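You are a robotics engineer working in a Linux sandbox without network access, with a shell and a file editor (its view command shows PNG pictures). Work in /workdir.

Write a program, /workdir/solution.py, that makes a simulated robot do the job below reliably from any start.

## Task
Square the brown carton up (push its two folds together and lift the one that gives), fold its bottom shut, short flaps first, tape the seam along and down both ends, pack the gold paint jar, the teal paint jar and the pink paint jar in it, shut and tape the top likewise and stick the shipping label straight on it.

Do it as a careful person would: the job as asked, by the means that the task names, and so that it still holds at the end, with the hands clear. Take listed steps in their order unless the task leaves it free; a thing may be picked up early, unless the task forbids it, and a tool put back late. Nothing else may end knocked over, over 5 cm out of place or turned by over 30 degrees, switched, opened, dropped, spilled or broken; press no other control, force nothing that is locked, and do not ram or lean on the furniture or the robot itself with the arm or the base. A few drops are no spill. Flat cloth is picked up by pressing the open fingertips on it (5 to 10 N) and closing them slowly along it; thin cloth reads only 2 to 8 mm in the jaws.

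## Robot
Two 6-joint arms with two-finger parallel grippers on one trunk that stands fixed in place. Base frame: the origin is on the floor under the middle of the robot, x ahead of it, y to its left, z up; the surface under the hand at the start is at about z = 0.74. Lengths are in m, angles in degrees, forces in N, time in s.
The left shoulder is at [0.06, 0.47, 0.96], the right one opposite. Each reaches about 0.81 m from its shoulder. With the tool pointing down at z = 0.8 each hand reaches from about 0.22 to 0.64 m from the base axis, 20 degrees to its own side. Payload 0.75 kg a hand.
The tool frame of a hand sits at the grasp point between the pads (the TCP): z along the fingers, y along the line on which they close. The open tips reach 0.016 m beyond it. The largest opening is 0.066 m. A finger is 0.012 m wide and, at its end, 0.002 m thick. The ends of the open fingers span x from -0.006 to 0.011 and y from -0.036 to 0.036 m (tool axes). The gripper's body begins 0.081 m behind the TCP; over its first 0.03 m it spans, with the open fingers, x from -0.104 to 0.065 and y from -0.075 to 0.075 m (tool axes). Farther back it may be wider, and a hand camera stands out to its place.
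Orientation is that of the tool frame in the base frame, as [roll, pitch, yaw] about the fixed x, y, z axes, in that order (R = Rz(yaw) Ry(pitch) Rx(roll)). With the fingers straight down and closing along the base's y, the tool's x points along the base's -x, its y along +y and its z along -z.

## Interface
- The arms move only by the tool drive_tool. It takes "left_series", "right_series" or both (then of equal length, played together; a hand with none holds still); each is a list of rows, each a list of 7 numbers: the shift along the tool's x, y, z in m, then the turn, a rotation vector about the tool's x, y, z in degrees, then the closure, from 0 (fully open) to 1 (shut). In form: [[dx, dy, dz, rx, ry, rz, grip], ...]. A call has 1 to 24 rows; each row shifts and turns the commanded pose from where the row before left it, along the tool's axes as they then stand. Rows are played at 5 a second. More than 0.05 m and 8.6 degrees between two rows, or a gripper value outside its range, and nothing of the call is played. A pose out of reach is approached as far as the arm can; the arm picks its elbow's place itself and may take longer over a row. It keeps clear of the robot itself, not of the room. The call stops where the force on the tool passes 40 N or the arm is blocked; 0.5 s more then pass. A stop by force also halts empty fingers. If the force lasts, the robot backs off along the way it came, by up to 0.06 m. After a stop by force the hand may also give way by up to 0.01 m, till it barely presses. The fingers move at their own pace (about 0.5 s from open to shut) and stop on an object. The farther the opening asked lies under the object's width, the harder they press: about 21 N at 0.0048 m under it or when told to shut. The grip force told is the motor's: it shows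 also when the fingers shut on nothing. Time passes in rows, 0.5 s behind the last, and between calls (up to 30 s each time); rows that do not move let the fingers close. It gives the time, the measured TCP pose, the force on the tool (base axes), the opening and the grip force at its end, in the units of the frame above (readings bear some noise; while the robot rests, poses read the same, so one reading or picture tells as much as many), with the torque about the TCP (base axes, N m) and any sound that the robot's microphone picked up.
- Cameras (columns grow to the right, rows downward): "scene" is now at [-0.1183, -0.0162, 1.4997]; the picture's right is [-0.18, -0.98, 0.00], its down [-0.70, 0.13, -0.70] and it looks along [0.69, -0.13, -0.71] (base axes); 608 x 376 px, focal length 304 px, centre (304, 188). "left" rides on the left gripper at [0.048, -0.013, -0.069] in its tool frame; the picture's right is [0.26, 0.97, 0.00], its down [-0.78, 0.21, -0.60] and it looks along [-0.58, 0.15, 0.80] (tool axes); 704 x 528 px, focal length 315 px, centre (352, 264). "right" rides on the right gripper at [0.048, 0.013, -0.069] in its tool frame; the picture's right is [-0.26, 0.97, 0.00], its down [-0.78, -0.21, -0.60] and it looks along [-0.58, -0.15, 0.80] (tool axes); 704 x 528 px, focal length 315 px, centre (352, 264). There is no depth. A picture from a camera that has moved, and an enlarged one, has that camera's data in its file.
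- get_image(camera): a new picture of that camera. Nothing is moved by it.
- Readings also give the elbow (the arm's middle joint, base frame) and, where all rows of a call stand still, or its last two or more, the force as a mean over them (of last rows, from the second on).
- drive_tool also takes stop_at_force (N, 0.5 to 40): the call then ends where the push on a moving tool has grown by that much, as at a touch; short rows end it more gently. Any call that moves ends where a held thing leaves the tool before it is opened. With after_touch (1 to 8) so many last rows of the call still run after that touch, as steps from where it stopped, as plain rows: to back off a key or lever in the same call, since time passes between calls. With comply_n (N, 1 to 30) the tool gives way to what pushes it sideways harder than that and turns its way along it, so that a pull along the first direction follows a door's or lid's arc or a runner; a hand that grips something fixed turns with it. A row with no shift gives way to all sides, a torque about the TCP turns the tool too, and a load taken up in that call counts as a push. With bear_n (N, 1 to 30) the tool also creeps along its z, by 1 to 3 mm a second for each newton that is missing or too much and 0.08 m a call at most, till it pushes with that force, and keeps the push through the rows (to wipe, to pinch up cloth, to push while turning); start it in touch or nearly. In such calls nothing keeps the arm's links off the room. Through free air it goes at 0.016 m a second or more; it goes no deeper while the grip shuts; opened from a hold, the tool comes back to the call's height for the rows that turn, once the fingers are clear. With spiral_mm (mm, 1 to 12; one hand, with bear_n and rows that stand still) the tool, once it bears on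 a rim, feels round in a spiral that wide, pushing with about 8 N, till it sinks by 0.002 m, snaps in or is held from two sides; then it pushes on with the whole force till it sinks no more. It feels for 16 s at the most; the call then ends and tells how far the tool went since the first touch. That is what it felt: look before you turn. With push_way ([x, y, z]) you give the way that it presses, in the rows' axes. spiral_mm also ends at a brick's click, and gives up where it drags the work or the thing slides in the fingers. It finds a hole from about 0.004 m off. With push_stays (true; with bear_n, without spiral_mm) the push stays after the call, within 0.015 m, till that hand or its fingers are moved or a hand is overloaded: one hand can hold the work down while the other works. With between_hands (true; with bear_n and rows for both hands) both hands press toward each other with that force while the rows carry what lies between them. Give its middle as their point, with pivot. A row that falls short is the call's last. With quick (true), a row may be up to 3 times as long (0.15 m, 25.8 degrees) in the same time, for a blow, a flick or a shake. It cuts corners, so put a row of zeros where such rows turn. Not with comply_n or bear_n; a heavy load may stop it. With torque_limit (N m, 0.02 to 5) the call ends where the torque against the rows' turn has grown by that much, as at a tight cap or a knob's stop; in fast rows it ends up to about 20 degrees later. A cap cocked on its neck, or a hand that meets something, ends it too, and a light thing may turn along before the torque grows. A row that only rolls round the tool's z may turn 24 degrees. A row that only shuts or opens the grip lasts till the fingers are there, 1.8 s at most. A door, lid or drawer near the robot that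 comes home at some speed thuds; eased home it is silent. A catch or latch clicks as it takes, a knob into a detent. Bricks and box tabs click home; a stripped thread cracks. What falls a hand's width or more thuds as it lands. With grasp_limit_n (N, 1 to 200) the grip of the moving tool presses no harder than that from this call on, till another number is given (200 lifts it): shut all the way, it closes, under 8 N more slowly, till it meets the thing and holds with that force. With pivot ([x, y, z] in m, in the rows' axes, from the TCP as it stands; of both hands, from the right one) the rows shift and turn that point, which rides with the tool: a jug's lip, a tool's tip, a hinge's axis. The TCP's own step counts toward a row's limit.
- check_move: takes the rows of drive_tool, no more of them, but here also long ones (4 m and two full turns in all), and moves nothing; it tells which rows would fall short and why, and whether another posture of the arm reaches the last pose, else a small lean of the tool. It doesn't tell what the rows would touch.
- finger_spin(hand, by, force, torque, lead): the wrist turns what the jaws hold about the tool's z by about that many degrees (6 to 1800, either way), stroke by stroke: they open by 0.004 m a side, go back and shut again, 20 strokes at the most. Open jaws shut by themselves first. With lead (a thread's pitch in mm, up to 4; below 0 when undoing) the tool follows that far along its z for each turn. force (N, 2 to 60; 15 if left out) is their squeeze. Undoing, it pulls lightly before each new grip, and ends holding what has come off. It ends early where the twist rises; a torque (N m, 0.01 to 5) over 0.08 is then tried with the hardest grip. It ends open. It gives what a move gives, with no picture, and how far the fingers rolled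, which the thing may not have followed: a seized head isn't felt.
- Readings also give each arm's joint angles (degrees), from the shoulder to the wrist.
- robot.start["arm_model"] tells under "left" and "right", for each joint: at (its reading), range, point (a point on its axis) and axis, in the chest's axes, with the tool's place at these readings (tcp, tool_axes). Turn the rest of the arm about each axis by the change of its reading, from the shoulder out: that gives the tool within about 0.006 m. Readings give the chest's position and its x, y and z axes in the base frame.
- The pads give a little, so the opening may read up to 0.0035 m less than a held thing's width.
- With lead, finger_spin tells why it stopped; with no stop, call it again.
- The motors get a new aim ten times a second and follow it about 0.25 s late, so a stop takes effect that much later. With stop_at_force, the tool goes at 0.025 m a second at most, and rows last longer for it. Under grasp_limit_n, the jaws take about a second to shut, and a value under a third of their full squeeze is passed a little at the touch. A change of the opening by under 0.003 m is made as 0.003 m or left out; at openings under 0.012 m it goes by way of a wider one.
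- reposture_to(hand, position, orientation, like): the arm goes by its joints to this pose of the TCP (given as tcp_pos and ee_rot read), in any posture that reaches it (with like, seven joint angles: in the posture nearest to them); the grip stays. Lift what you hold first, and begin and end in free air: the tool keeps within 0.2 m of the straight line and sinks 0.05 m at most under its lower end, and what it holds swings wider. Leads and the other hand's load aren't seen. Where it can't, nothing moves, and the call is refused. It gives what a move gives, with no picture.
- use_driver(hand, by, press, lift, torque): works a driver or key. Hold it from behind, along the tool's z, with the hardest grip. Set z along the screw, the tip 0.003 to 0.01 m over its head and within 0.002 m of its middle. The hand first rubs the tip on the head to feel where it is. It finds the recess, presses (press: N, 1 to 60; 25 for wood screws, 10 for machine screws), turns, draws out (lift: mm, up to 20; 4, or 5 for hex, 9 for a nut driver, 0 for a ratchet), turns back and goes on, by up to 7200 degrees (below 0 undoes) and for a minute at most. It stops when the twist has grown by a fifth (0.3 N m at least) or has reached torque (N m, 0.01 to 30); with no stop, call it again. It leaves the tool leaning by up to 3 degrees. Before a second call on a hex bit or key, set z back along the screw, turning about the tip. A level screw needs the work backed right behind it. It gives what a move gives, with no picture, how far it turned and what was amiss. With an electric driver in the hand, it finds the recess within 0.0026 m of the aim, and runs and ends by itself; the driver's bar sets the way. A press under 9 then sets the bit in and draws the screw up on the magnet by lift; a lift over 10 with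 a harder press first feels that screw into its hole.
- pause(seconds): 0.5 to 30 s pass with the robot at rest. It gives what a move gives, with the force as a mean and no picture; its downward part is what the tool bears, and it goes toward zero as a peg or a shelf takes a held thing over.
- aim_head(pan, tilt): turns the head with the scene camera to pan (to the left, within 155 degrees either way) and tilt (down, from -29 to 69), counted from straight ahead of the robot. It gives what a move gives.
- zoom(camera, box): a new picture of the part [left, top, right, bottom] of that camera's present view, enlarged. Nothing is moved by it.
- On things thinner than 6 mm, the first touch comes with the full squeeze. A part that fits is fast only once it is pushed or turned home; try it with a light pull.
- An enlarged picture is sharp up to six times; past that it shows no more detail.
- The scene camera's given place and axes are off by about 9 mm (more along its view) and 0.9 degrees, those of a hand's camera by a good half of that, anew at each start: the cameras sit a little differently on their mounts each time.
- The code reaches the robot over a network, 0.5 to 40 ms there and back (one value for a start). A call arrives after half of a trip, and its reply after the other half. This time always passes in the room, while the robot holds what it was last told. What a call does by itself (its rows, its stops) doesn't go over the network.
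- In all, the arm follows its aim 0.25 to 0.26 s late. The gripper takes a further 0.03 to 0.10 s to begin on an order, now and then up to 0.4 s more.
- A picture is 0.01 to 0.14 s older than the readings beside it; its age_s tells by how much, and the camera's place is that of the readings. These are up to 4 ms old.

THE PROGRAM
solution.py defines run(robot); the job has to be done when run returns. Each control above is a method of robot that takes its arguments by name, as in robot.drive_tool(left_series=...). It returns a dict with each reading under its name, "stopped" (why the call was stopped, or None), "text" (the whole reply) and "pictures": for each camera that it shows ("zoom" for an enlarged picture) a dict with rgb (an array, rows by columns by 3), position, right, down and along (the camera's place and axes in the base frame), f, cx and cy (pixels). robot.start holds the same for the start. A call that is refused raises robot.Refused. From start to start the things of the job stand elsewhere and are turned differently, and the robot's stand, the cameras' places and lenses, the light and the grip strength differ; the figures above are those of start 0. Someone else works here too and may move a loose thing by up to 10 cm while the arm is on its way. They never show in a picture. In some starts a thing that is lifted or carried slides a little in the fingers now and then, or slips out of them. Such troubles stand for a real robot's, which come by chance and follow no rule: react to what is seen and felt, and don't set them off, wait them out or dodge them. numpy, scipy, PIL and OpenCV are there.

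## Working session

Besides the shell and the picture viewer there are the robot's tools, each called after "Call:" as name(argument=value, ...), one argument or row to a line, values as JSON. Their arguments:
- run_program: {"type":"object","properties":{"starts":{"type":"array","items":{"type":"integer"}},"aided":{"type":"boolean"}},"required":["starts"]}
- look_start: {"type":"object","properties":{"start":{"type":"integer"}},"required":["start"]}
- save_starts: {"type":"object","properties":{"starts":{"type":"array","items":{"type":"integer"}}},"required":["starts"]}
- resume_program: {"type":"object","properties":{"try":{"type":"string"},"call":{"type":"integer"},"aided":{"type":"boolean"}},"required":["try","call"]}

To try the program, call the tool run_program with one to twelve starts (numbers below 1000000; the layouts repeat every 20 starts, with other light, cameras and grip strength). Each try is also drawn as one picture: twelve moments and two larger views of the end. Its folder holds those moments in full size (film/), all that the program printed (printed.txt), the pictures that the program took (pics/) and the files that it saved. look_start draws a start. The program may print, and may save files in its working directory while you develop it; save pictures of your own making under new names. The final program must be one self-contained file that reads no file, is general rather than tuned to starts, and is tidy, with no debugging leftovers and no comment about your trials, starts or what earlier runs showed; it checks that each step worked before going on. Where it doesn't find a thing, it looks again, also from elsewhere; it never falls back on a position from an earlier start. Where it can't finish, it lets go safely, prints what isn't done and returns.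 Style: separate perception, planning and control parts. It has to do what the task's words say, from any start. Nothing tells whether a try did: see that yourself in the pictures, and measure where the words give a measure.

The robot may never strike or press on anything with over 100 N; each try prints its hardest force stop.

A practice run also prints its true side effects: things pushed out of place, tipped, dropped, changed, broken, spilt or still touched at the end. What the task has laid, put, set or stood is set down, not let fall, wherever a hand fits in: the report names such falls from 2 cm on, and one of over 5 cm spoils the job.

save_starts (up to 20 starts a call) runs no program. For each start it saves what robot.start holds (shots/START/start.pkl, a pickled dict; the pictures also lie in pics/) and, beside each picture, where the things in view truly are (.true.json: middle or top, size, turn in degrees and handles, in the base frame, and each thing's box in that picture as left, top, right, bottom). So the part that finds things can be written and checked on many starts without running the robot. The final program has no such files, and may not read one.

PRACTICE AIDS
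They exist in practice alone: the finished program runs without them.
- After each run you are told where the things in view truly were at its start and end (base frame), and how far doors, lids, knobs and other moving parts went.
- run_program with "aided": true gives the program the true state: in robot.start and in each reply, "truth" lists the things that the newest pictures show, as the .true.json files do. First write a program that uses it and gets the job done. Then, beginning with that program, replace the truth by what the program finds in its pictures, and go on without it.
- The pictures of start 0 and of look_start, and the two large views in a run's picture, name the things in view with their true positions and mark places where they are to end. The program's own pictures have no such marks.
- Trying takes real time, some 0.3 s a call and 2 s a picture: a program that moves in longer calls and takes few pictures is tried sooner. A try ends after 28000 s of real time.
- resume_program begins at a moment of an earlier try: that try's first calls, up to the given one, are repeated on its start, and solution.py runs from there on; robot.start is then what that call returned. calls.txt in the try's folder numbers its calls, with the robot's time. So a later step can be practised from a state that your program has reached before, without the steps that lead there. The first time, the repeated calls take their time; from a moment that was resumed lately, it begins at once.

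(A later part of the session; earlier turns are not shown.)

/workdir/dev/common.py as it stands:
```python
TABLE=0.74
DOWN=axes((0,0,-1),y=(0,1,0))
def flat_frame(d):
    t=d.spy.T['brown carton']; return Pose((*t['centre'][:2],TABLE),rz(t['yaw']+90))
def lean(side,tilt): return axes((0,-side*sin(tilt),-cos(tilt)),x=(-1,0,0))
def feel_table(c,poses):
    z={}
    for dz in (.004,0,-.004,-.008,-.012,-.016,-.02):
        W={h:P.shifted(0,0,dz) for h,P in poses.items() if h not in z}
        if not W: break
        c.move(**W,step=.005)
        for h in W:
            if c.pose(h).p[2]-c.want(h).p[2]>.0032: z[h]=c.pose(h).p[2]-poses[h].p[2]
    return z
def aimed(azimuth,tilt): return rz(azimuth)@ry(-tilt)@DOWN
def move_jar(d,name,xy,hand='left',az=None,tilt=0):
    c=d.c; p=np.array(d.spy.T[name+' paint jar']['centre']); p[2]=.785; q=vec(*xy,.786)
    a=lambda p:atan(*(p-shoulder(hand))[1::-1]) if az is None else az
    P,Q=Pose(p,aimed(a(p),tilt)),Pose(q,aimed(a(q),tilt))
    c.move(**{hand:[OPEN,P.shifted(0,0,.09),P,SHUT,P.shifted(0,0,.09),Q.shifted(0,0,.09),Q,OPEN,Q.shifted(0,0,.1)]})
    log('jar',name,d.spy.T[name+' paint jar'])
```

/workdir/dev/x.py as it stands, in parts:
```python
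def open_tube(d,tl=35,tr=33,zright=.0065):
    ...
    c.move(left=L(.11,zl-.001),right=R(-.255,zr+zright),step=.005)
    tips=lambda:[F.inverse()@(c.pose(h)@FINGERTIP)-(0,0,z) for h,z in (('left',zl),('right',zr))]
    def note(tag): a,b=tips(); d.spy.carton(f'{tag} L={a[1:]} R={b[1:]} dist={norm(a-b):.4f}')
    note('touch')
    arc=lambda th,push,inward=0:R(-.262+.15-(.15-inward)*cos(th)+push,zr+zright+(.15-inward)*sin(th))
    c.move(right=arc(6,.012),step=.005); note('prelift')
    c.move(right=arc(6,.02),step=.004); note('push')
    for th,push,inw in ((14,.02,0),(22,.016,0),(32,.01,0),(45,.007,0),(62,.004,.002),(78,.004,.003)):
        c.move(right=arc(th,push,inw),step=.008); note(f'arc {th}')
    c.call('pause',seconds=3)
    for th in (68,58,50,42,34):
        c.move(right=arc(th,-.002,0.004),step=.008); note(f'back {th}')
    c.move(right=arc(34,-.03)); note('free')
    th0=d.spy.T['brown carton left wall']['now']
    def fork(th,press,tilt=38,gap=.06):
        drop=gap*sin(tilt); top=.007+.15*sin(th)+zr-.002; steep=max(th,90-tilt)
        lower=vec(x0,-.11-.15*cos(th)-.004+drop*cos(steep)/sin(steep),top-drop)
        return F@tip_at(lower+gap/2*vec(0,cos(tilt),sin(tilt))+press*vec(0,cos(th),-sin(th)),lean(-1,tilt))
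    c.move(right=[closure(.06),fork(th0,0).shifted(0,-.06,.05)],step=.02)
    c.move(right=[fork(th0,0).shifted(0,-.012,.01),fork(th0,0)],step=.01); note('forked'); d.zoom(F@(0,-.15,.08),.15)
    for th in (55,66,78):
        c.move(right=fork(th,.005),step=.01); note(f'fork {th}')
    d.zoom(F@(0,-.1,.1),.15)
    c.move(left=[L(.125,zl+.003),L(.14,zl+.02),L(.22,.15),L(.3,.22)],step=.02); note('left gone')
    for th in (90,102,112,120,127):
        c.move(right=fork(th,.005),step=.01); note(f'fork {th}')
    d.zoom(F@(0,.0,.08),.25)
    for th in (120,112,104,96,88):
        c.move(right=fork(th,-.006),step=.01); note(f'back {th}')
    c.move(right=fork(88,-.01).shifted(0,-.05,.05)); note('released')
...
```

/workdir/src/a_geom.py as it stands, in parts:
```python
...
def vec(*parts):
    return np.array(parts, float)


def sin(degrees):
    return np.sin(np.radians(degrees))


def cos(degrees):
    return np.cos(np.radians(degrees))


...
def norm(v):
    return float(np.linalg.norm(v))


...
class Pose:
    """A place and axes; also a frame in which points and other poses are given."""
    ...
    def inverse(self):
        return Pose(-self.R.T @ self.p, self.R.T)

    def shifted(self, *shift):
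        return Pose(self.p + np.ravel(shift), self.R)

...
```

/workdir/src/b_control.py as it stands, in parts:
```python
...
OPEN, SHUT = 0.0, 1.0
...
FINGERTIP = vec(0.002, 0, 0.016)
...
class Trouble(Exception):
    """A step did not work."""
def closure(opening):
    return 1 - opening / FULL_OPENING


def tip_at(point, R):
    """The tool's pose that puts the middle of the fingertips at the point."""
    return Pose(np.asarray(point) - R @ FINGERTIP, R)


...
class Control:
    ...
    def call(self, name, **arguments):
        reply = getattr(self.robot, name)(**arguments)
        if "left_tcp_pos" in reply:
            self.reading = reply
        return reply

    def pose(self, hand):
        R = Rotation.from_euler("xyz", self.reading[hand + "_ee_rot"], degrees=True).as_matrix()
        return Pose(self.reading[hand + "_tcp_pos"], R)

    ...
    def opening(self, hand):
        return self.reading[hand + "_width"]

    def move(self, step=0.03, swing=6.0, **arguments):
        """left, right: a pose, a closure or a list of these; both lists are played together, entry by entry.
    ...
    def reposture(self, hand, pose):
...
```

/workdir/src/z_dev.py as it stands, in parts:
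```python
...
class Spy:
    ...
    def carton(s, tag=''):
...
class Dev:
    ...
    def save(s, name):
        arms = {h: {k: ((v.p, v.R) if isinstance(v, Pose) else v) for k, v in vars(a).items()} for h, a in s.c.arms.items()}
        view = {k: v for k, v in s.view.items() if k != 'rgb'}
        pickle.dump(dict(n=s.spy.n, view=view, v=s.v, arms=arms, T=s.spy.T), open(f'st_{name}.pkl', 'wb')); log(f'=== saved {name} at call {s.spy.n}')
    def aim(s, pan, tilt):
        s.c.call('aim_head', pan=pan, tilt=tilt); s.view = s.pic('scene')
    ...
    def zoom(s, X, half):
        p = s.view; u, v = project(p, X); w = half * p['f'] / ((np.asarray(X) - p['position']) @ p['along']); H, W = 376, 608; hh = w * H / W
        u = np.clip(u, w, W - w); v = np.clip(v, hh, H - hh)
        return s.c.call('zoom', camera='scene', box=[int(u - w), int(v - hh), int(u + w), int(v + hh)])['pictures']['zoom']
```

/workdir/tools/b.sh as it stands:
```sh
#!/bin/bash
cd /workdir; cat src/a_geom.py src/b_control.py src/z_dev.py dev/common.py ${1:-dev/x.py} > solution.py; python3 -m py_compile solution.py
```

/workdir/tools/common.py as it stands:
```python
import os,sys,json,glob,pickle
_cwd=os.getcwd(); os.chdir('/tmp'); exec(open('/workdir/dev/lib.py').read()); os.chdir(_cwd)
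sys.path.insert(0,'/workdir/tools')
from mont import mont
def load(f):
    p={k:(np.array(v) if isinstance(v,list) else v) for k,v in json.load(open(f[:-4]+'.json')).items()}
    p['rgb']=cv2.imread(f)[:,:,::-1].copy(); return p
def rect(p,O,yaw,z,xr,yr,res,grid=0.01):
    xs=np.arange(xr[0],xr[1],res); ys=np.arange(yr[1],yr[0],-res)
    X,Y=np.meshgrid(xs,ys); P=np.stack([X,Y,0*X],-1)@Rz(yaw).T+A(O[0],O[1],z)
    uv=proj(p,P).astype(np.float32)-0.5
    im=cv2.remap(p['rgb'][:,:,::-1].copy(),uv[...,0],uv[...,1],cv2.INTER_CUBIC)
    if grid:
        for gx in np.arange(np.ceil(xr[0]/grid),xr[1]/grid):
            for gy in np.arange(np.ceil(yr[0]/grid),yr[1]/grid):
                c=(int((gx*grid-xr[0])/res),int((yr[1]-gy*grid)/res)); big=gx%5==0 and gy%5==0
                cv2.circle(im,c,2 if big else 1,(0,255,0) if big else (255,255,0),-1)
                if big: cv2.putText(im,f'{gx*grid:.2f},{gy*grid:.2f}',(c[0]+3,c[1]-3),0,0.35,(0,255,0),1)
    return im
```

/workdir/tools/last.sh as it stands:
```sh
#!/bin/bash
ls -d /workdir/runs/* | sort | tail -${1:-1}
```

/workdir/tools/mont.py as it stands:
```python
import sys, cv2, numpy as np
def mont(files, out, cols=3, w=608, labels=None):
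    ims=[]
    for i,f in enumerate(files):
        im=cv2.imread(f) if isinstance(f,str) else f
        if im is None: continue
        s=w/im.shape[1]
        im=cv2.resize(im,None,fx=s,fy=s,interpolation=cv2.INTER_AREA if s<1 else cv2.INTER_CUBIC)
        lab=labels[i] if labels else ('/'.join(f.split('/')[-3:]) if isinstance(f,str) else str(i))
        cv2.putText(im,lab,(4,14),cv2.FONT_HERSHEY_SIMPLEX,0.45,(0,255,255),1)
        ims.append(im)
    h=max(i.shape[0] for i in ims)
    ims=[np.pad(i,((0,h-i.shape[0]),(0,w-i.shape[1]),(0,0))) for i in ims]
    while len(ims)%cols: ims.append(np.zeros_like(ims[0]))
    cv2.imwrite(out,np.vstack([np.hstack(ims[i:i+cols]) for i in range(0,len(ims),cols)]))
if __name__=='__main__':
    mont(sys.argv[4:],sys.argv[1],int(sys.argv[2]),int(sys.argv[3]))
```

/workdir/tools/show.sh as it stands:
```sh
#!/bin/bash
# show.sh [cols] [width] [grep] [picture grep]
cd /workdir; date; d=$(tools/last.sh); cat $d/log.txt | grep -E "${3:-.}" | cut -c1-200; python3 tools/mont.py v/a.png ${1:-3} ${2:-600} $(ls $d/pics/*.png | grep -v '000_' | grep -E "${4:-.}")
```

```bash
cd /workdir
cat >> dev/common.py <<'EOF'
def truth_carton(d,fresh=True):
    """carton frame K (u to the left wall, v front->back, w bottom->top), fold angle"""
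    T={n[13:]:t for n,t in (d.spy.fresh if fresh else d.spy.T).items() if n.startswith('brown carton') and 'inside' not in n}
    th=[t['now'] if n!='back wall' else 180-t['now'] for n,t in T.items() if n.endswith('wall')]; th=th[0] if th else d.v.get('theta',90)
    s=.15*vec(-cos(th),sin(th),0); n=vec(sin(th),cos(th),0); h=.00175
    mid={'front':-s/2-(0,h,0),'back':s/2+(0,h,0),'left':vec(.11,0,0)+h*n,'right':vec(-.11,0,0)-h*n}; a=[]; b=[]
    for name,t in T.items():
        w=name.split()
        if not w: a.append(mid['front']); b.append(t['centre'])
        elif w[-1]=='wall': a.append(mid[w[0]]); b.append(t['centre'])
        elif w[-1]=='flap': a.append(mid[w[0]]+vec(0,0,(.048 if w[0] in('front','back') else .044)*(1 if w[1]=='top' else -1))); b.append(t['pivot'])
    a,b=np.array(a),np.array(b); R=Rotation.align_vectors(b-b.mean(0),a-a.mean(0))[0].as_matrix(); K=Pose(b.mean(0)-R@a.mean(0),R)
    d.v['theta']=th
    return K,th,np.abs(K@a-b).max()
def show(d,tag=''):
    K,th,res=truth_carton(d); d.spy.carton(f'{tag} K={K.p} u={np.round(K.R[:,0],2)} w={np.round(K.R[:,2],2)} res={res:.4f} |'); return K
EOF
cat > dev/opening.py <<'EOF'
def open_tube(d,tl=36,tr=33):
    c=d.c; F=flat_frame(d); RL,RR=lean(1,tl),lean(-1,tr); x0=-.005
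    L=lambda y,z:F@tip_at((x0,y,z),RL); R=lambda y,z:F@tip_at((x0,y,z),RR)
    c.reposture('left',L(.128,.06)); c.reposture('right',R(-.278,.06))
    c.move(left=[SHUT,L(.128,.04),L(.128,.016)],right=[SHUT,R(-.278,.04),R(-.278,.016)])
    z=feel_table(c,{'left':L(.128,0.008),'right':R(-.278,0.008)}); zl,zr=z['left']+.008,z['right']+.008
    tips=lambda:[F.inverse()@(c.pose(h)@FINGERTIP)-(0,0,z) for h,z in (('left',zl),('right',zr))]
    span=lambda:norm(np.subtract(*tips()))
    push=lambda:-(F.R.T@c.reading['right_ft_force'])[1]
    def note(tag): a,b=tips(); d.spy.carton(f'{tag} L={a[1:]} R={b[1:]} dist={norm(a-b):.4f} push={push():.0f}')
    c.move(left=L(.128,zl+.001),right=R(-.278,zr+.008),step=.005)
    c.move(left=L(.11,zl-.0005),step=.005)
    bias=0; y=-.262
    for h,limit in ((.007,22),(.0083,22),(.0058,22),(.0075,28),(.009,28),(.006,28)):
        for k in range(4):
            c.move(right=[R(y-.012,zr+h+bias+.004),R(y-.012,zr+h+bias)],step=.005)
            c.move(right=R(y+.006,zr+h+bias),step=.005); note(f'RES touch {h}')
            err=tips()[1][2]-h
            if abs(err)<.0005: break
            bias-=.7*err
        z0=zr+h+bias; flat=span(); yy=y+.01
        c.move(right=R(yy,z0+.015),step=.005)
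        while push()<limit-2 and yy<y+.05:
            yy+=np.clip((limit-push())/2000,.002,.006); c.move(right=R(yy,z0+.015),step=.004); note('RES push')
        flat=span(); lead=yy-y
        arc=lambda th,push,inward=0:R(y+.15-(.15-inward)*cos(th)+push,z0+(.15-inward)*sin(th))
        c.move(right=[arc(14,lead-.001),arc(23,lead-.006)],step=.008); note(f'RES arc 23 gain={flat-span():.4f}')
        if flat-span()>.003: break
        c.move(right=[arc(14,lead-.006),arc(4,.004),R(y-.012,z0+.004)],step=.008); note('RES down')
    else: raise Trouble('no give')
    for th,p,inw in ((32,.5*lead,0),(45,.007,0),(62,.004,.002),(78,.004,.003)):
        c.move(right=arc(th,p,inw),step=.008); note(f'arc {th}')
    c.call('pause',seconds=3)
    for th in (68,58,50,42,34):
        c.move(right=arc(th,-.002,0.004),step=.008); note(f'back {th}')
    c.move(right=arc(34,-.03)); note('RES free')
    th0=truth_carton(d)[1]
    def fork(th,press,tilt=38,gap=.06):
        drop=gap*sin(tilt); top=.007+.15*sin(th)+zr-.002; steep=max(th,90-tilt)
        lower=vec(x0,-.11-.15*cos(th)-.004+drop*cos(steep)/sin(steep),top-drop)
        return F@tip_at(lower+gap/2*vec(0,cos(tilt),sin(tilt))+press*vec(0,cos(th),-sin(th)),lean(-1,tilt))
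    c.move(right=[closure(.06),fork(th0,0).shifted(0,-.06,.05)],step=.02)
    c.move(right=[fork(th0,0).shifted(0,-.012,.01),fork(th0,0)],step=.01); note('forked')
    for th in (55,66,78):
        c.move(right=fork(th,.005),step=.01); note(f'fork {th}')
    d.zoom(F@(0,-.1,.1),.15)
    c.move(left=[L(.125,zl+.003),L(.14,zl+.02),L(.22,.15),L(.3,.22)],step=.02); note('RES left gone')
    for th in (90,102,112,120,127):
        c.move(right=fork(th,.005),step=.01); note(f'RES fork {th}')
    d.zoom(F@(0,.0,.08),.25)
    for th in (120,112,104,96,88):
        c.move(right=fork(th,-.006),step=.01); note(f'back {th}')
    c.move(right=fork(88,-.01).shifted(0,-.05,.05)); note('RES released')
    c.call('pause',seconds=5); note('RES later')
    d.zoom(F@(0,-.0,0.08),.25); d.save('square')
EOF
cat dev/opening.py > dev/x.py; cat >> dev/x.py <<'EOF'
def run(robot):
    d=Dev(robot,'/workdir/runs/026_start10/st_clear.pkl'); c=d.c
    d.aim(-5,50)
    open_tube(d)
EOF
tools/b.sh
```

```text
(no output)
```

Call:
resume_program(
  try="runs/026_start10",
  call=9,
  aided=true,
)

```text
start 10: the program ran to its end; ended at 98 s after 54 calls; force stops 1, the hardest at 40 N; side effects: none; picture: runs/029_start10/film.png
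truly, at the start (base frame, m): brown carton middle [0.402, 0.021, 0.742], turned -88.0 degrees; gold paint jar middle [0.402, 0.213, 0.772], turned -104.0 degrees; brown carton inside top [0.36, 0.02, 0.818], turned -88.0 degrees; teal paint jar middle [0.441, 0.288, 0.772], turned -21.0 degrees; pink paint jar middle [0.544, 0.166, 0.772], turned 41.0 degrees; shipping label middle [0.601, 0.278, 0.815], turned -87.0 degrees; brown carton back bottom flap middle [0.32, -0.131, 0.751], turned to 0.0 degrees (shut 90.0, open 0.0); brown carton back wall middle [0.406, -0.129, 0.751], turned to 178.0 degrees (shut 90.0, open 0.0); brown carton front bottom flap middle [0.316, 0.019, 0.742], turned to 0.0 degrees (shut 90.0, open 0.0); brown carton left bottom flap middle [0.319, 0.054, 0.748], turned to 0.0 degrees (shut 90.0, open 0.0); brown carton left wall middle [0.401, 0.056, 0.748], turned to 2.0 degrees (shut 90.0, open 0.0); brown carton back top flap middle [0.492, -0.127, 0.751], turned to 0.0 degrees (shut 90.0, open 0.0); brown carton front top flap middle [0.488, 0.023, 0.742], turned to 0.0 degrees (shut 90.0, open 0.0); brown carton left top flap middle [0.484, 0.058, 0.748], turned to 0.0 degrees (shut 90.0, open 0.0); purple t-shirt middle [0.449, 0.453, 0.761], its own corners (two of the hem, then the upper outer ends) [[0.406, 0.445, 0.745], [0.392, 0.472, 0.742], [0.435, 0.408, 0.741], [0.392, 0.527, 0.741]], the middle of its top edge [0.488, 0.442, 0.746], 27% lying open; label feeder middle [0.627, 0.279, 0.777], turned -87.0 degrees
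truly, at the end (base frame, m): brown carton middle [0.399, 0.091, 0.742], turned -88.0 degrees; gold paint jar middle [0.337, 0.337, 0.772], turned -93.0 degrees; brown carton inside top [0.357, 0.09, 0.818], turned -88.0 degrees; teal paint jar middle [0.502, 0.326, 0.772], turned -21.0 degrees; pink paint jar middle [0.551, 0.169, 0.772], turned 35.0 degrees; shipping label middle [0.601, 0.278, 0.815], turned -87.0 degrees; brown carton left wall middle [0.398, 0.138, 0.784], turned to 30.6 degrees (shut 90.0, open 0.0); brown carton left bottom flap middle [0.315, 0.135, 0.784], turned to 0.0 degrees (shut 90.0, open 0.0); brown carton left top flap middle [0.48, 0.14, 0.784], turned to 0.0 degrees (shut 90.0, open 0.0); brown carton front bottom flap middle [0.313, 0.089, 0.742], turned to 0.1 degrees (shut 90.0, open 0.0); brown carton front top flap middle [0.485, 0.094, 0.742], turned to 1.0 degrees (shut 90.0, open 0.0); brown carton back wall middle [0.403, -0.038, 0.822], turned to 149.4 degrees (shut 90.0, open 0.0); brown carton back bottom flap middle [0.316, -0.04, 0.822], turned to 0.0 degrees (shut 90.0, open 0.0); brown carton right wall middle [0.404, -0.084, 0.78], turned to 30.6 degrees (shut 90.0, open 0.0); brown carton back top flap middle [0.489, -0.035, 0.822], turned to 0.0 degrees (shut 90.0, open 0.0); brown carton right bottom flap middle [0.322, -0.086, 0.78], turned to -0.0 degrees (shut 90.0, open 0.0)
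truly, parts that move: brown carton back bottom flap turns from 90 (shut) to 0 (open) degrees: 0 at the start, 0 to 0 on the way, 0 at the end; brown carton back wall turns from 90 (shut) to 0 (open) degrees: 178 at the start, 96.6 to 178 on the way, 149.4 at the end; brown carton front bottom flap turns from 90 (shut) to 0 (open) degrees: 0 at the start, 0 to 0.1 on the way, 0.1 at the end; brown carton left bottom flap turns from 90 (shut) to 0 (open) degrees: 0 at the start, 0 to 0 on the way, 0 at the end; brown carton left wall turns from 90 (shut) to 0 (open) degrees: 2 at the start, 2 to 83.4 on the way, 30.6 at the end; brown carton back top flap turns from 90 (shut) to 0 (open) degrees: 0 at the start, 0 to 0 on the way, 0 at the end; brown carton front top flap turns from 90 (shut) to 0 (open) degrees: 0 at the start, 0 to 1 on the way, 1 at the end; brown carton left top flap turns from 90 (shut) to 0 (open) degrees: 0 at the start, 0 to 0 on the way, 0 at the end
```

```bash
cd /workdir && tools/show.sh 3 600 "TRUTH|!!|saved" zoom | sed 's/ L=[^]]*\]//'
```

```text
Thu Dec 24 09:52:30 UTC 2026
   TRUTH RES touch 0.007 R=[-0.261   0.0058] dist=0.3725 push=8 bw=178 lw=2 rw=2
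   TRUTH RES touch 0.007 R=[-0.2611  0.0067] dist=0.3724 push=8 bw=178 lw=2 rw=2
   TRUTH RES push R=[-0.2568  0.0201] dist=0.3717 push=12 bw=174 lw=6 rw=6
   TRUTH RES push R=[-0.2549  0.0195] dist=0.3716 push=17 bw=174 lw=6 rw=6
   TRUTH RES push R=[-0.2544  0.019 ] dist=0.3716 push=18 bw=174 lw=6 rw=6
   TRUTH RES push R=[-0.2532  0.0193] dist=0.3713 push=19 bw=174 lw=6 rw=6
   TRUTH RES push R=[-0.2526  0.0192] dist=0.3715 push=22 bw=174 lw=6 rw=6
   TRUTH RES arc 23 gain=0.0069 R=[-0.2395  0.0652] dist=0.3646 push=12 bw=155 lw=25 rw=25
   TRUTH arc 32 R=[-0.2316  0.0869] dist=0.3578 push=6 bw=146 lw=34 rw=34
   TRUTH arc 45 R=[-0.2147  0.1128] dist=0.3490 push=4 bw=136 lw=44 rw=44
   TRUTH arc 62 R=[-0.18    0.1393] dist=0.3267 push=4 bw=119 lw=61 rw=61
   TRUTH arc 78 R=[-0.1412  0.1511] dist=0.2979 push=8 bw=101 lw=79 rw=79
   TRUTH back 68 R=[-0.169   0.1433] dist=0.3185 push=-6 bw=113 lw=67 rw=67
   TRUTH back 58 R=[-0.1912  0.1321] dist=0.3338 push=-5 bw=136 lw=44 rw=44
   TRUTH back 50 R=[-0.2072  0.12  ] dist=0.3394 push=-2 bw=152 lw=28 rw=28
   TRUTH back 42 R=[-0.222   0.1049] dist=0.3484 push=0 bw=152 lw=28 rw=28
   TRUTH back 34 R=[-0.2354  0.089 ] dist=0.3569 push=-1 bw=152 lw=28 rw=28
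   TRUTH RES free R=[-0.2663  0.0916] dist=0.3875 push=-3 bw=152 lw=28 rw=28
   TRUTH forked R=[-0.1971  0.0579] dist=0.3128 push=9 bw=153 lw=27 rw=27
   TRUTH fork 55 R=[-0.1547  0.1084] dist=0.2875 push=9 bw=126 lw=54 rw=54
   TRUTH fork 66 R=[-0.1433  0.1231] dist=0.2833 push=12 bw=121 lw=59 rw=59
   TRUTH fork 78 R=[-0.1327  0.1313] dist=0.2780 push=26 bw=116 lw=64 rw=64
   !! stopped in row 5 (right hand): the held thing left the tool; the commanded pose is now the measured one []
   TRUTH RES left gone R=[-0.1175  0.1292] dist=0.2910 push=-1 C[0.4, 0.064, 0.765] yaw-87.0 tilt2 bw=125 lw=55 rw=55
   TRUTH RES fork 90 R=[-0.1013  0.1366] dist=0.2816 push=12 C[0.402, 0.066, 0.764] yaw-86.0 tilt3 bw=117 lw=63 rw=63
   TRUTH RES fork 102 R=[-0.0876  0.1368] dist=0.2772 push=22 C[0.406, 0.074, 0.76] yaw-85.0 tilt4 bw=114 lw=66 rw=66
   TRUTH RES fork 112 R=[-0.0783  0.1333] dist=0.2755 push=29 C[0.408, 0.08, 0.755] yaw-84.0 tilt5 bw=112 lw=68 rw=68
   TRUTH RES fork 120 R=[-0.0669  0.1344] dist=0.2699 push=33 C[0.41, 0.083, 0.752] yaw-83.0 tilt6 bw=107 lw=73 rw=73
   !! stopped in row 3 (right hand): the force on the tool passed its limit at 40 N (the readings are from after the stop); the commanded pose is now the measured one []
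   TRUTH RES fork 127 R=[-0.0635  0.1358] dist=0.2710 push=-1 C[0.413, 0.086, 0.752] yaw-82.0 tilt5 bw=106 lw=74 rw=74
   TRUTH back 120 R=[-0.0429  0.137 ] dist=0.2560 push=18 C[0.408, 0.09, 0.75] yaw-87.0 tilt4 bw=97 lw=83 rw=83
   TRUTH back 112 R=[-0.0475  0.1455] dist=0.2615 push=-6 C[0.404, 0.086, 0.755] yaw-88.0 tilt2 bw=99 lw=81 rw=81
   TRUTH back 104 R=[-0.061   0.1511] dist=0.2746 push=-7 C[0.402, 0.085, 0.759] yaw-88.0 tilt2 bw=107 lw=73 rw=73
   TRUTH back 96 R=[-0.0762  0.1538] dist=0.2888 push=-9 C[0.395, 0.084, 0.762] yaw-91.0 tilt8 bw=118 lw=62 rw=62
   TRUTH back 88 R=[-0.0921  0.1535] dist=0.3022 push=-9 C[0.399, 0.089, 0.757] yaw-88.0 tilt8 bw=132 lw=48 rw=48
   TRUTH RES released R=[-0.143   0.2081] dist=0.3731 push=-6 C[0.399, 0.091, 0.742] yaw-88.0 tilt0 bw=149 ftf=1 lw=31 rw=31
   TRUTH RES later R=[-0.1436  0.2085] dist=0.3732 push=-5 C[0.399, 0.091, 0.742] yaw-88.0 tilt0 bw=149 ftf=1 lw=31 rw=31
=== saved square at call 63
```

View /workdir/v/a.png

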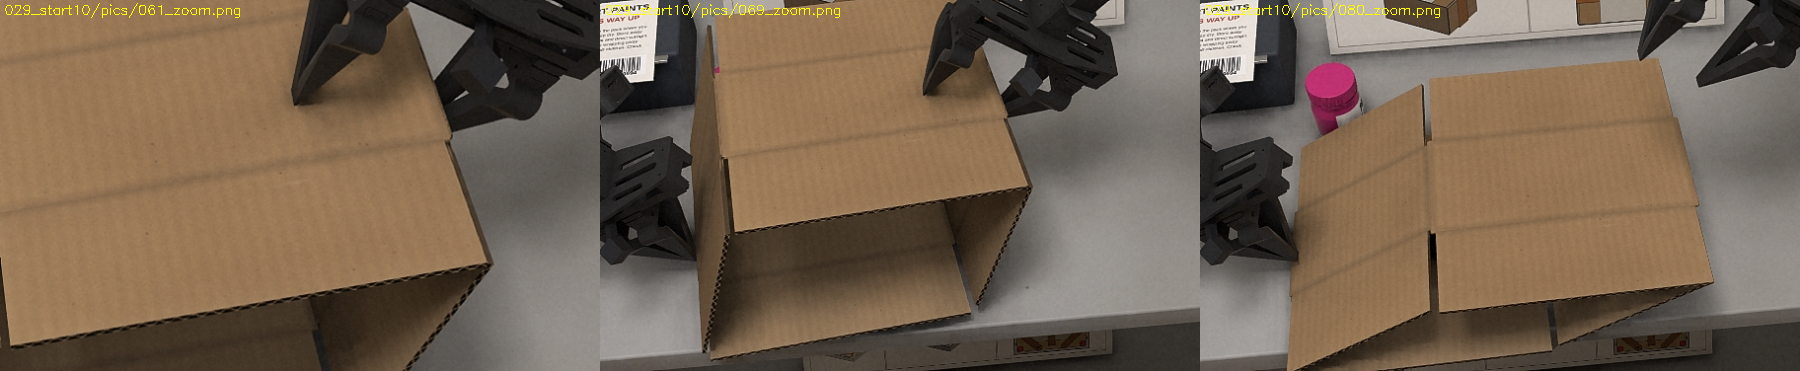

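```bash
cd /workdir
python3 - <<'EOF'
s=open('/workdir/dev/opening.py').read()
s=s[:s.index("    for th,p,inw in ((32")]+'''    c.move(right=[arc(32,.5*lead),arc(45,.007),arc(62,.004,.002)],step=.008); note('arc 62')
    c.move(right=[arc(50,-.002,.008),arc(35,-.004,.008),arc(25,-.012,.008),arc(20,-.03)],step=.008); note('RES free')
    def shove(th,press=0.002):
        tilt=np.interp(th,(55,85,105,130),(19,0,0,15)); o=np.interp(th,(55,130),(.018,.05)); steep=max(th,109-tilt)
        corner=vec(x0,y+.152-.15*cos(th)-.002-.0035*sin(th),zr+.005+.15*sin(th))
        return F@tip_at(corner+o*vec(0,cos(steep),-sin(steep))+vec(0,press,0),lean(-1,tilt))
    c.move(right=[shove(12).shifted(0,-.02,0),shove(12)],step=.01); note('under')
    for th in (22,32,43,55,65,75,84):
        c.move(right=shove(th),step=.008); note(f'shove {th}')
    d.zoom(F@(0,-.1,.1),.15)
    c.move(left=L(.135,zl+.002),step=.005); note('RES left off')
    c.move(left=[L(.15,zl+.02),L(.22,.15),L(.3,.22)],step=.02); note('RES left gone')
    d.v.update(F=(F.p,F.R),zr=zr,y=y); d.save('upright')
    for th in (92,102,112,120,127):
        c.move(right=shove(th),step=.008); note(f'RES shove {th}')
    d.zoom(F@(0,.0,.08),.25)
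    for th in (120,112,104,96,88,80):
        c.move(right=shove(th,-.002),step=.008); note(f'back {th}')
    c.move(right=shove(80).shifted(0,-.05,.05)); note('RES released')
    c.call('pause',seconds=5); note('RES later')
    d.zoom(F@(0,-.0,0.08),.25); d.save('square')
'''
open('/workdir/dev/opening.py','w').write(s)
EOF
cat dev/opening.py > dev/x.py; cat >> dev/x.py <<'EOF'
def run(robot):
    d=Dev(robot,'/workdir/runs/026_start10/st_clear.pkl'); c=d.c
    d.aim(-5,50)
    open_tube(d)
EOF
tools/b.sh
```

```text
(no output)
```

Call:
resume_program(
  try="runs/026_start10",
  call=9,
  aided=true,
)

```text
start 10: the program ran to its end; ended at 95 s after 49 calls; force stops 0; side effects: none; picture: runs/030_start10/film.png
truly, at the start (base frame, m): brown carton middle [0.402, 0.021, 0.742], turned -88.0 degrees; gold paint jar middle [0.402, 0.213, 0.772], turned -104.0 degrees; brown carton inside top [0.36, 0.02, 0.818], turned -88.0 degrees; teal paint jar middle [0.441, 0.288, 0.772], turned -21.0 degrees; pink paint jar middle [0.544, 0.166, 0.772], turned 41.0 degrees; shipping label middle [0.601, 0.278, 0.815], turned -87.0 degrees; brown carton back bottom flap middle [0.32, -0.131, 0.751], turned to 0.0 degrees (shut 90.0, open 0.0); brown carton back wall middle [0.406, -0.129, 0.751], turned to 178.0 degrees (shut 90.0, open 0.0); brown carton front bottom flap middle [0.316, 0.019, 0.742], turned to 0.0 degrees (shut 90.0, open 0.0); brown carton left bottom flap middle [0.319, 0.054, 0.748], turned to 0.0 degrees (shut 90.0, open 0.0); brown carton left wall middle [0.401, 0.056, 0.748], turned to 2.0 degrees (shut 90.0, open 0.0); brown carton back top flap middle [0.492, -0.127, 0.751], turned to 0.0 degrees (shut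 90.0, open 0.0); brown carton front top flap middle [0.488, 0.023, 0.742], turned to 0.0 degrees (shut 90.0, open 0.0); brown carton left top flap middle [0.484, 0.058, 0.748], turned to 0.0 degrees (shut 90.0, open 0.0); purple t-shirt middle [0.449, 0.453, 0.761], its own corners (two of the hem, then the upper outer ends) [[0.406, 0.445, 0.745], [0.392, 0.472, 0.742], [0.435, 0.408, 0.741], [0.392, 0.527, 0.741]], the middle of its top edge [0.488, 0.442, 0.746], 27% lying open; label feeder middle [0.627, 0.279, 0.777], turned -87.0 degrees
truly, at the end (base frame, m): brown carton middle [0.4, 0.101, 0.742], turned -88.0 degrees; gold paint jar middle [0.337, 0.337, 0.772], turned -93.0 degrees; brown carton inside top [0.358, 0.1, 0.818], turned -88.0 degrees; teal paint jar middle [0.502, 0.326, 0.772], turned -21.0 degrees; pink paint jar middle [0.548, 0.17, 0.772], turned 36.0 degrees; shipping label middle [0.601, 0.278, 0.815], turned -87.0 degrees; brown carton right wall middle [0.405, -0.074, 0.781], turned to 30.9 degrees (shut 90.0, open 0.0); brown carton back wall middle [0.404, -0.027, 0.823], turned to 149.1 degrees (shut 90.0, open 0.0); brown carton right bottom flap middle [0.323, -0.076, 0.781], turned to -0.0 degrees (shut 90.0, open 0.0); brown carton back bottom flap middle [0.317, -0.029, 0.823], turned to 0.0 degrees (shut 90.0, open 0.0); brown carton right top flap middle [0.487, -0.072, 0.781], turned to -0.0 degrees (shut 90.0, open 0.0); brown carton back top flap middle [0.49, -0.025, 0.823], turned to 0.0 degrees (shut 90.0, open 0.0); purple t-shirt middle [0.449, 0.453, 0.761], its own corners (two of the hem, then the upper outer ends) [[0.406, 0.445, 0.745], [0.392, 0.472, 0.742], [0.435, 0.408, 0.741], [0.392, 0.527, 0.741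]], the middle of its top edge [0.488, 0.442, 0.746], 27% lying open; brown carton left wall middle [0.399, 0.148, 0.784], turned to 30.9 degrees (shut 90.0, open 0.0); brown carton left bottom flap middle [0.317, 0.146, 0.784], turned to 0.0 degrees (shut 90.0, open 0.0); brown carton left top flap middle [0.482, 0.15, 0.784], turned to 0.0 degrees (shut 90.0, open 0.0)
truly, parts that move: brown carton back bottom flap turns from 90 (shut) to 0 (open) degrees: 0 at the start, 0 to 0 on the way, 0 at the end; brown carton back wall turns from 90 (shut) to 0 (open) degrees: 178 at the start, 96.3 to 178 on the way, 149.1 at the end; brown carton front bottom flap turns from 90 (shut) to 0 (open) degrees: 0 at the start, 0 to 0.1 on the way, 0.1 at the end; brown carton left bottom flap turns from 90 (shut) to 0 (open) degrees: 0 at the start, 0 to 0 on the way, 0 at the end; brown carton left wall turns from 90 (shut) to 0 (open) degrees: 2 at the start, 2 to 83.7 on the way, 30.9 at the end; brown carton back top flap turns from 90 (shut) to 0 (open) degrees: 0 at the start, 0 to 0 on the way, 0 at the end; brown carton front top flap turns from 90 (shut) to 0 (open) degrees: 0 at the start, 0 to 0.3 on the way, 0.3 at the end; brown carton left top flap turns from 90 (shut) to 0 (open) degrees: 0 at the start, 0 to 0 on the way, 0 at the end
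```

```bash
cd /workdir && tools/show.sh 3 600 "TRUTH|!!|saved" zoom | sed 's/ L=[^]]*\]//; s/ bw=[0-9]*//; s/ rw=[0-9]*//'
```

```text
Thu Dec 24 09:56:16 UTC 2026
   TRUTH RES touch 0.007 R=[-0.2612  0.0053] dist=0.3728 push=9 lw=2
   TRUTH RES touch 0.007 R=[-0.2619  0.0072] dist=0.3725 push=9 lw=2
   TRUTH RES push R=[-0.2588  0.02  ] dist=0.3717 push=13 lw=6
   TRUTH RES push R=[-0.2573  0.02  ] dist=0.3716 push=17 lw=7
   TRUTH RES push R=[-0.2563  0.0191] dist=0.3710 push=19 lw=7
   TRUTH RES push R=[-0.2564  0.0186] dist=0.3711 push=21 lw=7
   TRUTH RES arc 23 gain=0.0069 R=[-0.2437  0.0656] dist=0.3642 push=11 lw=25
   TRUTH arc 62 R=[-0.1811  0.1392] dist=0.3266 push=2 lw=62
   TRUTH RES free R=[-0.2821  0.0597] dist=0.4007 push=-1 lw=19
   TRUTH under R=[-0.2582  0.0176] dist=0.3723 push=5 lw=19
   TRUTH shove 22 R=[-0.2512  0.0425] dist=0.3672 push=2 lw=23
   TRUTH shove 32 R=[-0.2412  0.0663] dist=0.3608 push=2 lw=31
   TRUTH shove 43 R=[-0.2243  0.089 ] dist=0.3493 push=3 lw=43
   TRUTH shove 55 R=[-0.2011  0.1105] dist=0.3334 push=3 lw=56
   TRUTH shove 65 R=[-0.183   0.1222] dist=0.3208 push=11 lw=65
   TRUTH shove 75 R=[-0.1605  0.13  ] dist=0.3033 push=12 lw=76
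   TRUTH shove 84 R=[-0.1466  0.1312] dist=0.2913 push=19 lw=83
   TRUTH RES left off R=[-0.1429  0.1307] dist=0.3071 push=12 C[0.405, 0.022, 0.742] yaw-88.0 tilt0 lw=83
   TRUTH RES left gone R=[-0.1413  0.1311] dist=0.4487 push=8 C[0.405, 0.022, 0.742] yaw-88.0 tilt0 lw=84
=== saved upright at call 43
   TRUTH RES shove 92 R=[-0.1202  0.1222] dist=0.4302 push=11 C[0.4, 0.099, 0.742] yaw-88.0 tilt0 lw=35
   TRUTH RES shove 102 R=[-0.0958  0.1152] dist=0.4083 push=12 C[0.4, 0.099, 0.742] yaw-88.0 tilt0 lw=35
   TRUTH RES shove 112 R=[-0.0732  0.1047] dist=0.3892 push=10 C[0.4, 0.099, 0.742] yaw-88.0 tilt0 lw=35
   TRUTH RES shove 120 R=[-0.0617  0.0916] dist=0.3823 push=-10 C[0.4, 0.099, 0.742] yaw-88.0 tilt0 lw=35
   TRUTH RES shove 127 R=[-0.0525  0.0829] dist=0.3763 push=-10 C[0.4, 0.101, 0.742] yaw-88.0 tilt0 lw=31
   TRUTH back 120 R=[-0.0641  0.0968] dist=0.3828 push=2 C[0.4, 0.101, 0.742] yaw-88.0 tilt0 lw=31
   TRUTH back 112 R=[-0.0754  0.1097] dist=0.3902 push=8 C[0.4, 0.101, 0.742] yaw-88.0 tilt0 lw=31
   TRUTH back 104 R=[-0.0915  0.1169] dist=0.4041 push=-4 C[0.4, 0.101, 0.742] yaw-88.0 tilt0 lw=31
   TRUTH back 96 R=[-0.1124  0.1217] dist=0.4234 push=-12 C[0.4, 0.101, 0.742] yaw-88.0 tilt0 lw=31
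   TRUTH back 88 R=[-0.1329  0.1248] dist=0.4429 push=-12 C[0.4, 0.101, 0.742] yaw-88.0 tilt0 lw=31
   TRUTH back 80 R=[-0.1501  0.1256] dist=0.4597 push=-10 C[0.4, 0.101, 0.742] yaw-88.0 tilt0 lw=31
   TRUTH RES released R=[-0.1964  0.1755] dist=0.4988 push=-8 C[0.4, 0.101, 0.742] yaw-88.0 tilt0 lw=31
   TRUTH RES later R=[-0.1974  0.176 ] dist=0.4998 push=-6 C[0.4, 0.101, 0.742] yaw-88.0 tilt0 lw=31
=== saved square at call 58
```

View /workdir/v/a.png

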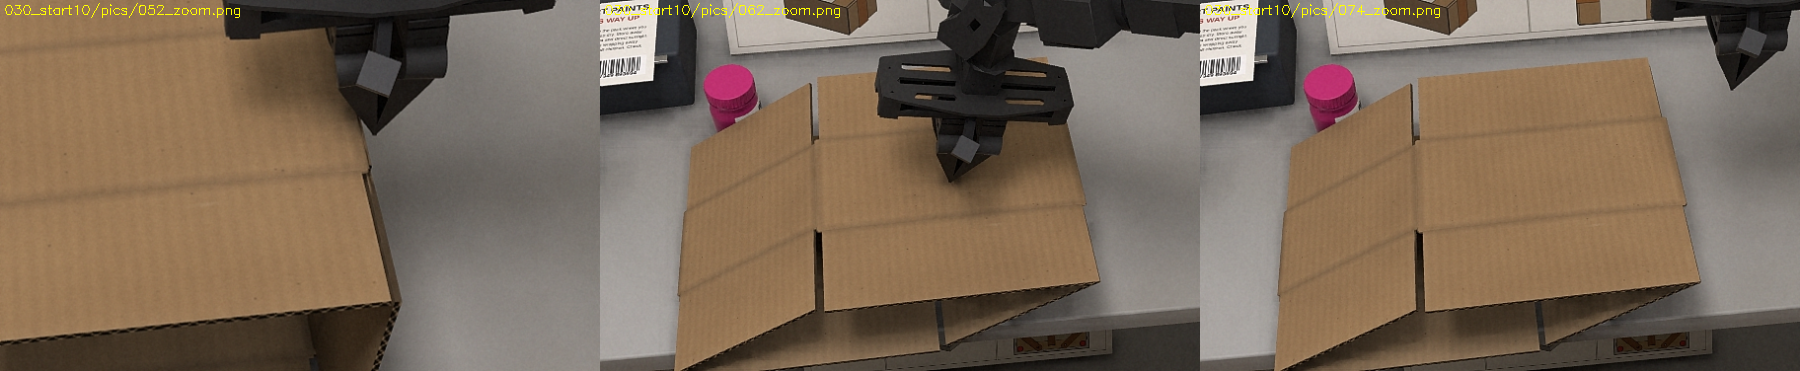

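```bash
cd /workdir && python3 - <<'EOF'
s=open('/workdir/dev/opening.py').read()
s=s[:s.index("    c.move(right=[arc(32,.5*lead)")]+'''    c.move(right=[arc(32,.5*lead),arc(45,.007),arc(58,.005,.002)],step=.008); note('arc 58')
    for th,inw in ((66,.005),(74,.008),(83,.009)):
        c.move(right=arc(th,.004,inw),step=.008); note(f'arc {th}')
    d.zoom(c.pose('right')@FINGERTIP,.03)
    c.move(left=L(.135,zl+.002),step=.005); note('RES left off')
    c.move(left=[L(.15,zl+.02),L(.22,.15),L(.3,.22)],step=.02); note('RES left gone')
    for th in (92,102,112,120,127):
        c.move(right=arc(th,.004,.009),step=.008); note(f'RES arc {th}')
    d.zoom(c.pose('right')@FINGERTIP,.03)
    d.zoom(F@(0,.0,.08),.25)
    for th in (120,112,104,96,88,80):
        c.move(right=arc(th,.002,.002),step=.008); note(f'back {th}')
    c.move(right=arc(80,0).shifted(0,-.05,.05)); note('RES released')
    c.call('pause',seconds=5); note('RES later')
    d.zoom(F@(0,-.0,0.08),.25); d.save('square')
'''
open('/workdir/dev/opening.py','w').write(s)
EOF
cat dev/opening.py > dev/x.py; cat >> dev/x.py <<'EOF'
def run(robot):
    d=Dev(robot,'/workdir/runs/026_start10/st_clear.pkl'); c=d.c
    d.aim(-5,50)
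    open_tube(d)
EOF
tools/b.sh
```

```text
(no output)
```

Call:
resume_program(
  try="runs/026_start10",
  call=9,
  aided=true,
)

```text
start 10: the program ran to its end; ended at 84 s after 46 calls; force stops 0; side effects: none; picture: runs/031_start10/film.png
truly, at the start (base frame, m): brown carton middle [0.402, 0.021, 0.742], turned -88.0 degrees; gold paint jar middle [0.402, 0.213, 0.772], turned -104.0 degrees; brown carton inside top [0.36, 0.02, 0.818], turned -88.0 degrees; teal paint jar middle [0.441, 0.288, 0.772], turned -21.0 degrees; pink paint jar middle [0.544, 0.166, 0.772], turned 41.0 degrees; shipping label middle [0.601, 0.278, 0.815], turned -87.0 degrees; brown carton back bottom flap middle [0.32, -0.131, 0.751], turned to 0.0 degrees (shut 90.0, open 0.0); brown carton back wall middle [0.406, -0.129, 0.751], turned to 178.0 degrees (shut 90.0, open 0.0); brown carton front bottom flap middle [0.316, 0.019, 0.742], turned to 0.0 degrees (shut 90.0, open 0.0); brown carton left bottom flap middle [0.319, 0.054, 0.748], turned to 0.0 degrees (shut 90.0, open 0.0); brown carton left wall middle [0.401, 0.056, 0.748], turned to 2.0 degrees (shut 90.0, open 0.0); brown carton back top flap middle [0.492, -0.127, 0.751], turned to 0.0 degrees (shut 90.0, open 0.0); brown carton front top flap middle [0.488, 0.023, 0.742], turned to 0.0 degrees (shut 90.0, open 0.0); brown carton left top flap middle [0.484, 0.058, 0.748], turned to 0.0 degrees (shut 90.0, open 0.0); purple t-shirt middle [0.449, 0.453, 0.761], its own corners (two of the hem, then the upper outer ends) [[0.406, 0.445, 0.745], [0.392, 0.472, 0.742], [0.435, 0.408, 0.741], [0.392, 0.527, 0.741]], the middle of its top edge [0.488, 0.442, 0.746], 27% lying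 open; label feeder middle [0.627, 0.279, 0.777], turned -87.0 degrees
truly, at the end (base frame, m): brown carton middle [0.392, 0.132, 0.742], turned -84.0 degrees; gold paint jar middle [0.337, 0.337, 0.772], turned -93.0 degrees; brown carton inside top [0.35, 0.128, 0.818], turned -84.0 degrees; teal paint jar middle [0.502, 0.326, 0.772], turned -21.0 degrees; pink paint jar middle [0.544, 0.166, 0.772], turned 41.0 degrees; shipping label middle [0.601, 0.278, 0.815], turned -87.0 degrees; brown carton right wall middle [0.41, -0.046, 0.773], turned to 24.0 degrees (shut 90.0, open 0.0); brown carton back wall middle [0.406, -0.004, 0.807], turned to 156.0 degrees (shut 90.0, open 0.0); brown carton right bottom flap middle [0.328, -0.054, 0.772], turned to 0.0 degrees (shut 90.0, open 0.0); brown carton back bottom flap middle [0.32, -0.013, 0.807], turned to 0.0 degrees (shut 90.0, open 0.0); purple t-shirt middle [0.449, 0.453, 0.761], its own corners (two of the hem, then the upper outer ends) [[0.406, 0.445, 0.745], [0.392, 0.472, 0.742], [0.435, 0.408, 0.741], [0.392, 0.527, 0.741]], the middle of its top edge [0.488, 0.442, 0.746], 27% lying open; brown carton left wall middle [0.387, 0.174, 0.776], turned to 24.0 degrees (shut 90.0, open 0.0); brown carton back top flap middle [0.492, 0.005, 0.807], turned to 0.0 degrees (shut 90.0, open 0.0); brown carton left top flap middle [0.469, 0.183, 0.776], turned to 0.2 degrees (shut 90.0, open 0.0); brown carton left bottom flap middle [0.305, 0.166, 0.776], turned to 0.1 degrees (shut 90.0, open 0.0); brown carton front top flap middle [0.478, 0.141, 0.742], turned to 1.0 degrees (shut 90.0, open 0.0)
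truly, parts that move: brown carton back bottom flap turns from 90 (shut) to 0 (open) degrees: 0 at the start, 0 to 0 on the way, 0 at the end; brown carton back wall turns from 90 (shut) to 0 (open) degrees: 178 at the start, 96.8 to 178 on the way, 156 at the end; brown carton front bottom flap turns from 90 (shut) to 0 (open) degrees: 0 at the start, 0 to 0.5 on the way, 0.5 at the end; brown carton left bottom flap turns from 90 (shut) to 0 (open) degrees: 0 at the start, 0 to 0.1 on the way, 0.1 at the end; brown carton left wall turns from 90 (shut) to 0 (open) degrees: 2 at the start, 2 to 83.2 on the way, 24 at the end; brown carton back top flap turns from 90 (shut) to 0 (open) degrees: 0 at the start, 0 to 0 on the way, 0 at the end; brown carton front top flap turns from 90 (shut) to 0 (open) degrees: 0 at the start, 0 to 1 on the way, 1 at the end; brown carton left top flap turns from 90 (shut) to 0 (open) degrees: 0 at the start, 0 to 0.2 on the way, 0.2 at the end
```

```bash
cd /workdir && tools/show.sh 4 480 "TRUTH|!!|saved|^#[3-5][0-9] .* r p" zoom | sed 's/ L=[^]]*\]//; s/ bw=[0-9]*//; s/ rw=[0-9]*//'
```

```text
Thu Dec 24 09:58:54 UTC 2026
   TRUTH RES touch 0.007 R=[-0.2612  0.0057] dist=0.3725 push=8 lw=2
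   TRUTH RES touch 0.007 R=[-0.2611  0.0064] dist=0.3724 push=8 lw=2
   TRUTH RES touch 0.007 R=[-0.2611  0.0071] dist=0.3722 push=10 lw=2
   TRUTH RES push R=[-0.2584  0.0205] dist=0.3720 push=12 lw=6
   TRUTH RES push R=[-0.2563  0.0197] dist=0.3712 push=18 lw=7
#30 t=46.8 r p=[ 0.415 -0.243  0.776] e=[  7 -16  -4] r=[-1 -1 -1] F=[ -7 -19   6] w=0.0 g=16 room=40
   TRUTH RES push R=[-0.2559  0.0189] dist=0.3713 push=19 lw=6
#31 t=47.5 r p=[ 0.416 -0.243  0.776] e=[  8 -18  -5] r=[-1 -1 -1] F=[ -8 -22   6] w=0.0 g=16 room=40
   TRUTH RES push R=[-0.2554  0.0186] dist=0.3713 push=22 lw=6
#32 t=49.5 r p=[ 0.413 -0.229  0.824] e=[  6 -10   0] r=[-1 -1 -1] F=[ -1 -11  -4] w=0.0 g=16 room=47
   TRUTH RES arc 23 gain=0.0074 R=[-0.2418  0.0668] dist=0.3639 push=11 lw=26
#33 t=52.5 r p=[ 0.408 -0.175  0.892] e=[ 3 -2  1] r=[0 0 0] F=[-2 -4 -5] w=0.0 g=16 room=52
   TRUTH arc 58 R=[-0.1875  0.1347] dist=0.3311 push=4 lw=58
#34 t=53.9 r p=[ 0.407 -0.157  0.898] e=[ 2 -2  0] r=[0 0 0] F=[-8 -7  0] w=0.0 g=16 room=52
   TRUTH arc 66 R=[-0.1693  0.1408] dist=0.3173 push=6 lw=68
#35 t=55.2 r p=[ 0.407 -0.136  0.905] e=[ 2 -1  3] r=[0 0 0] F=[-10 -10   4] w=0.0 g=16 room=50
   TRUTH arc 74 R=[-0.1485  0.1476] dist=0.3020 push=9 lw=76
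#36 t=56.5 r p=[ 0.408 -0.119  0.908] e=[ 5 -6  3] r=[ 0  0 -1] F=[-10 -16   5] w=0.0 g=16 room=49
   TRUTH arc 83 R=[-0.1318  0.1508] dist=0.2893 push=16 lw=83
   TRUTH RES left off R=[-0.1262  0.1487] dist=0.3022 push=5 lw=76
   TRUTH RES left gone R=[-0.1251  0.1488] dist=0.4304 push=4 lw=24
#40 t=63.8 r p=[ 0.403 -0.091  0.906] e=[ 0  0 -1] r=[0 0 0] F=[-8 -8  0] w=0.0 g=16 room=47
   TRUTH RES arc 92 R=[-0.1036  0.1483] dist=0.4095 push=8 lw=24
#41 t=65.3 r p=[ 0.403 -0.067  0.904] e=[1 0 0] r=[0 0 0] F=[-7 -8  0] w=0.0 g=16 room=44
   TRUTH RES arc 102 R=[-0.0791  0.1465] dist=0.3857 push=8 lw=24
#42 t=66.8 r p=[ 0.401 -0.044  0.895] e=[ 0 -1 -1] r=[0 0 0] F=[-9 -9  1] w=0.0 g=16 room=41
   TRUTH RES arc 112 R=[-0.0558  0.138 ] dist=0.3645 push=9 ftf=1 lw=24
#43 t=68.1 r p=[ 0.4   -0.026  0.887] e=[ 0 -1 -1] r=[0 0 0] F=[ -9 -10   1] w=0.0 g=16 room=38
   TRUTH RES arc 120 R=[-0.0381  0.1295] dist=0.3491 push=9 ftf=1 lw=24
#44 t=69.4 r p=[ 0.401 -0.011  0.877] e=[ 1  0 -1] r=[0 0 0] F=[ -9 -10   1] w=0.0 g=16 room=35
   TRUTH RES arc 127 R=[-0.0234  0.1198] dist=0.3376 push=10 ftf=1 lw=24
#47 t=70.7 r p=[ 0.4   -0.024  0.896] e=[0 0 2] r=[0 0 0] F=[ 9 10 -2] w=0.0 g=15 room=38
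   TRUTH back 120 R=[-0.0357  0.1383] dist=0.3452 push=-10 C[0.392, 0.132, 0.742] yaw-84.0 tilt0 ftf=1 lw=24
#48 t=72.0 r p=[ 0.401 -0.041  0.905] e=[0 1 2] r=[0 0 0] F=[ 9  9 -3] w=0.0 g=16 room=41
   TRUTH back 112 R=[-0.0532  0.1474] dist=0.3606 push=-8 C[0.392, 0.132, 0.742] yaw-84.0 tilt0 ftf=1 lw=24
#49 t=73.4 r p=[ 0.402 -0.062  0.91 ] e=[0 0 1] r=[0 0 0] F=[ 9 10 -2] w=0.0 g=16 room=44
   TRUTH back 104 R=[-0.0741  0.1533] dist=0.3799 push=-9 C[0.392, 0.132, 0.742] yaw-84.0 tilt0 lw=24
#50 t=74.7 r p=[ 0.403 -0.081  0.914] e=[0 1 1] r=[0 0 0] F=[ 9  9 -3] w=0.0 g=16 room=46
   TRUTH back 96 R=[-0.0936  0.1563] dist=0.3987 push=-8 C[0.392, 0.132, 0.742] yaw-84.0 tilt0 lw=24
#51 t=76.0 r p=[ 0.403 -0.101  0.915] e=[0 2 1] r=[0 0 0] F=[10  8 -3] w=0.0 g=16 room=49
   TRUTH back 88 R=[-0.1135  0.1577] dist=0.4182 push=-8 C[0.392, 0.132, 0.742] yaw-84.0 tilt0 lw=24
#52 t=77.3 r p=[ 0.405 -0.122  0.913] e=[1 1 2] r=[0 0 0] F=[10  8 -3] w=0.0 g=16 room=50
   TRUTH back 80 R=[-0.1348  0.1557] dist=0.4398 push=-8 C[0.392, 0.132, 0.742] yaw-84.0 tilt0 lw=24
#53 t=79.0 r p=[ 0.404 -0.176  0.964] e=[0 0 1] r=[0 0 0] F=[10  7 -2] w=0.0 g=16 room=59
   TRUTH RES released R=[-0.1878  0.2072] dist=0.4888 push=-7 C[0.392, 0.132, 0.742] yaw-84.0 tilt0 lw=24
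   TRUTH RES later R=[-0.1886  0.2069] dist=0.4895 push=-4 C[0.392, 0.132, 0.742] yaw-84.0 tilt0 lw=24
=== saved square at call 55
```

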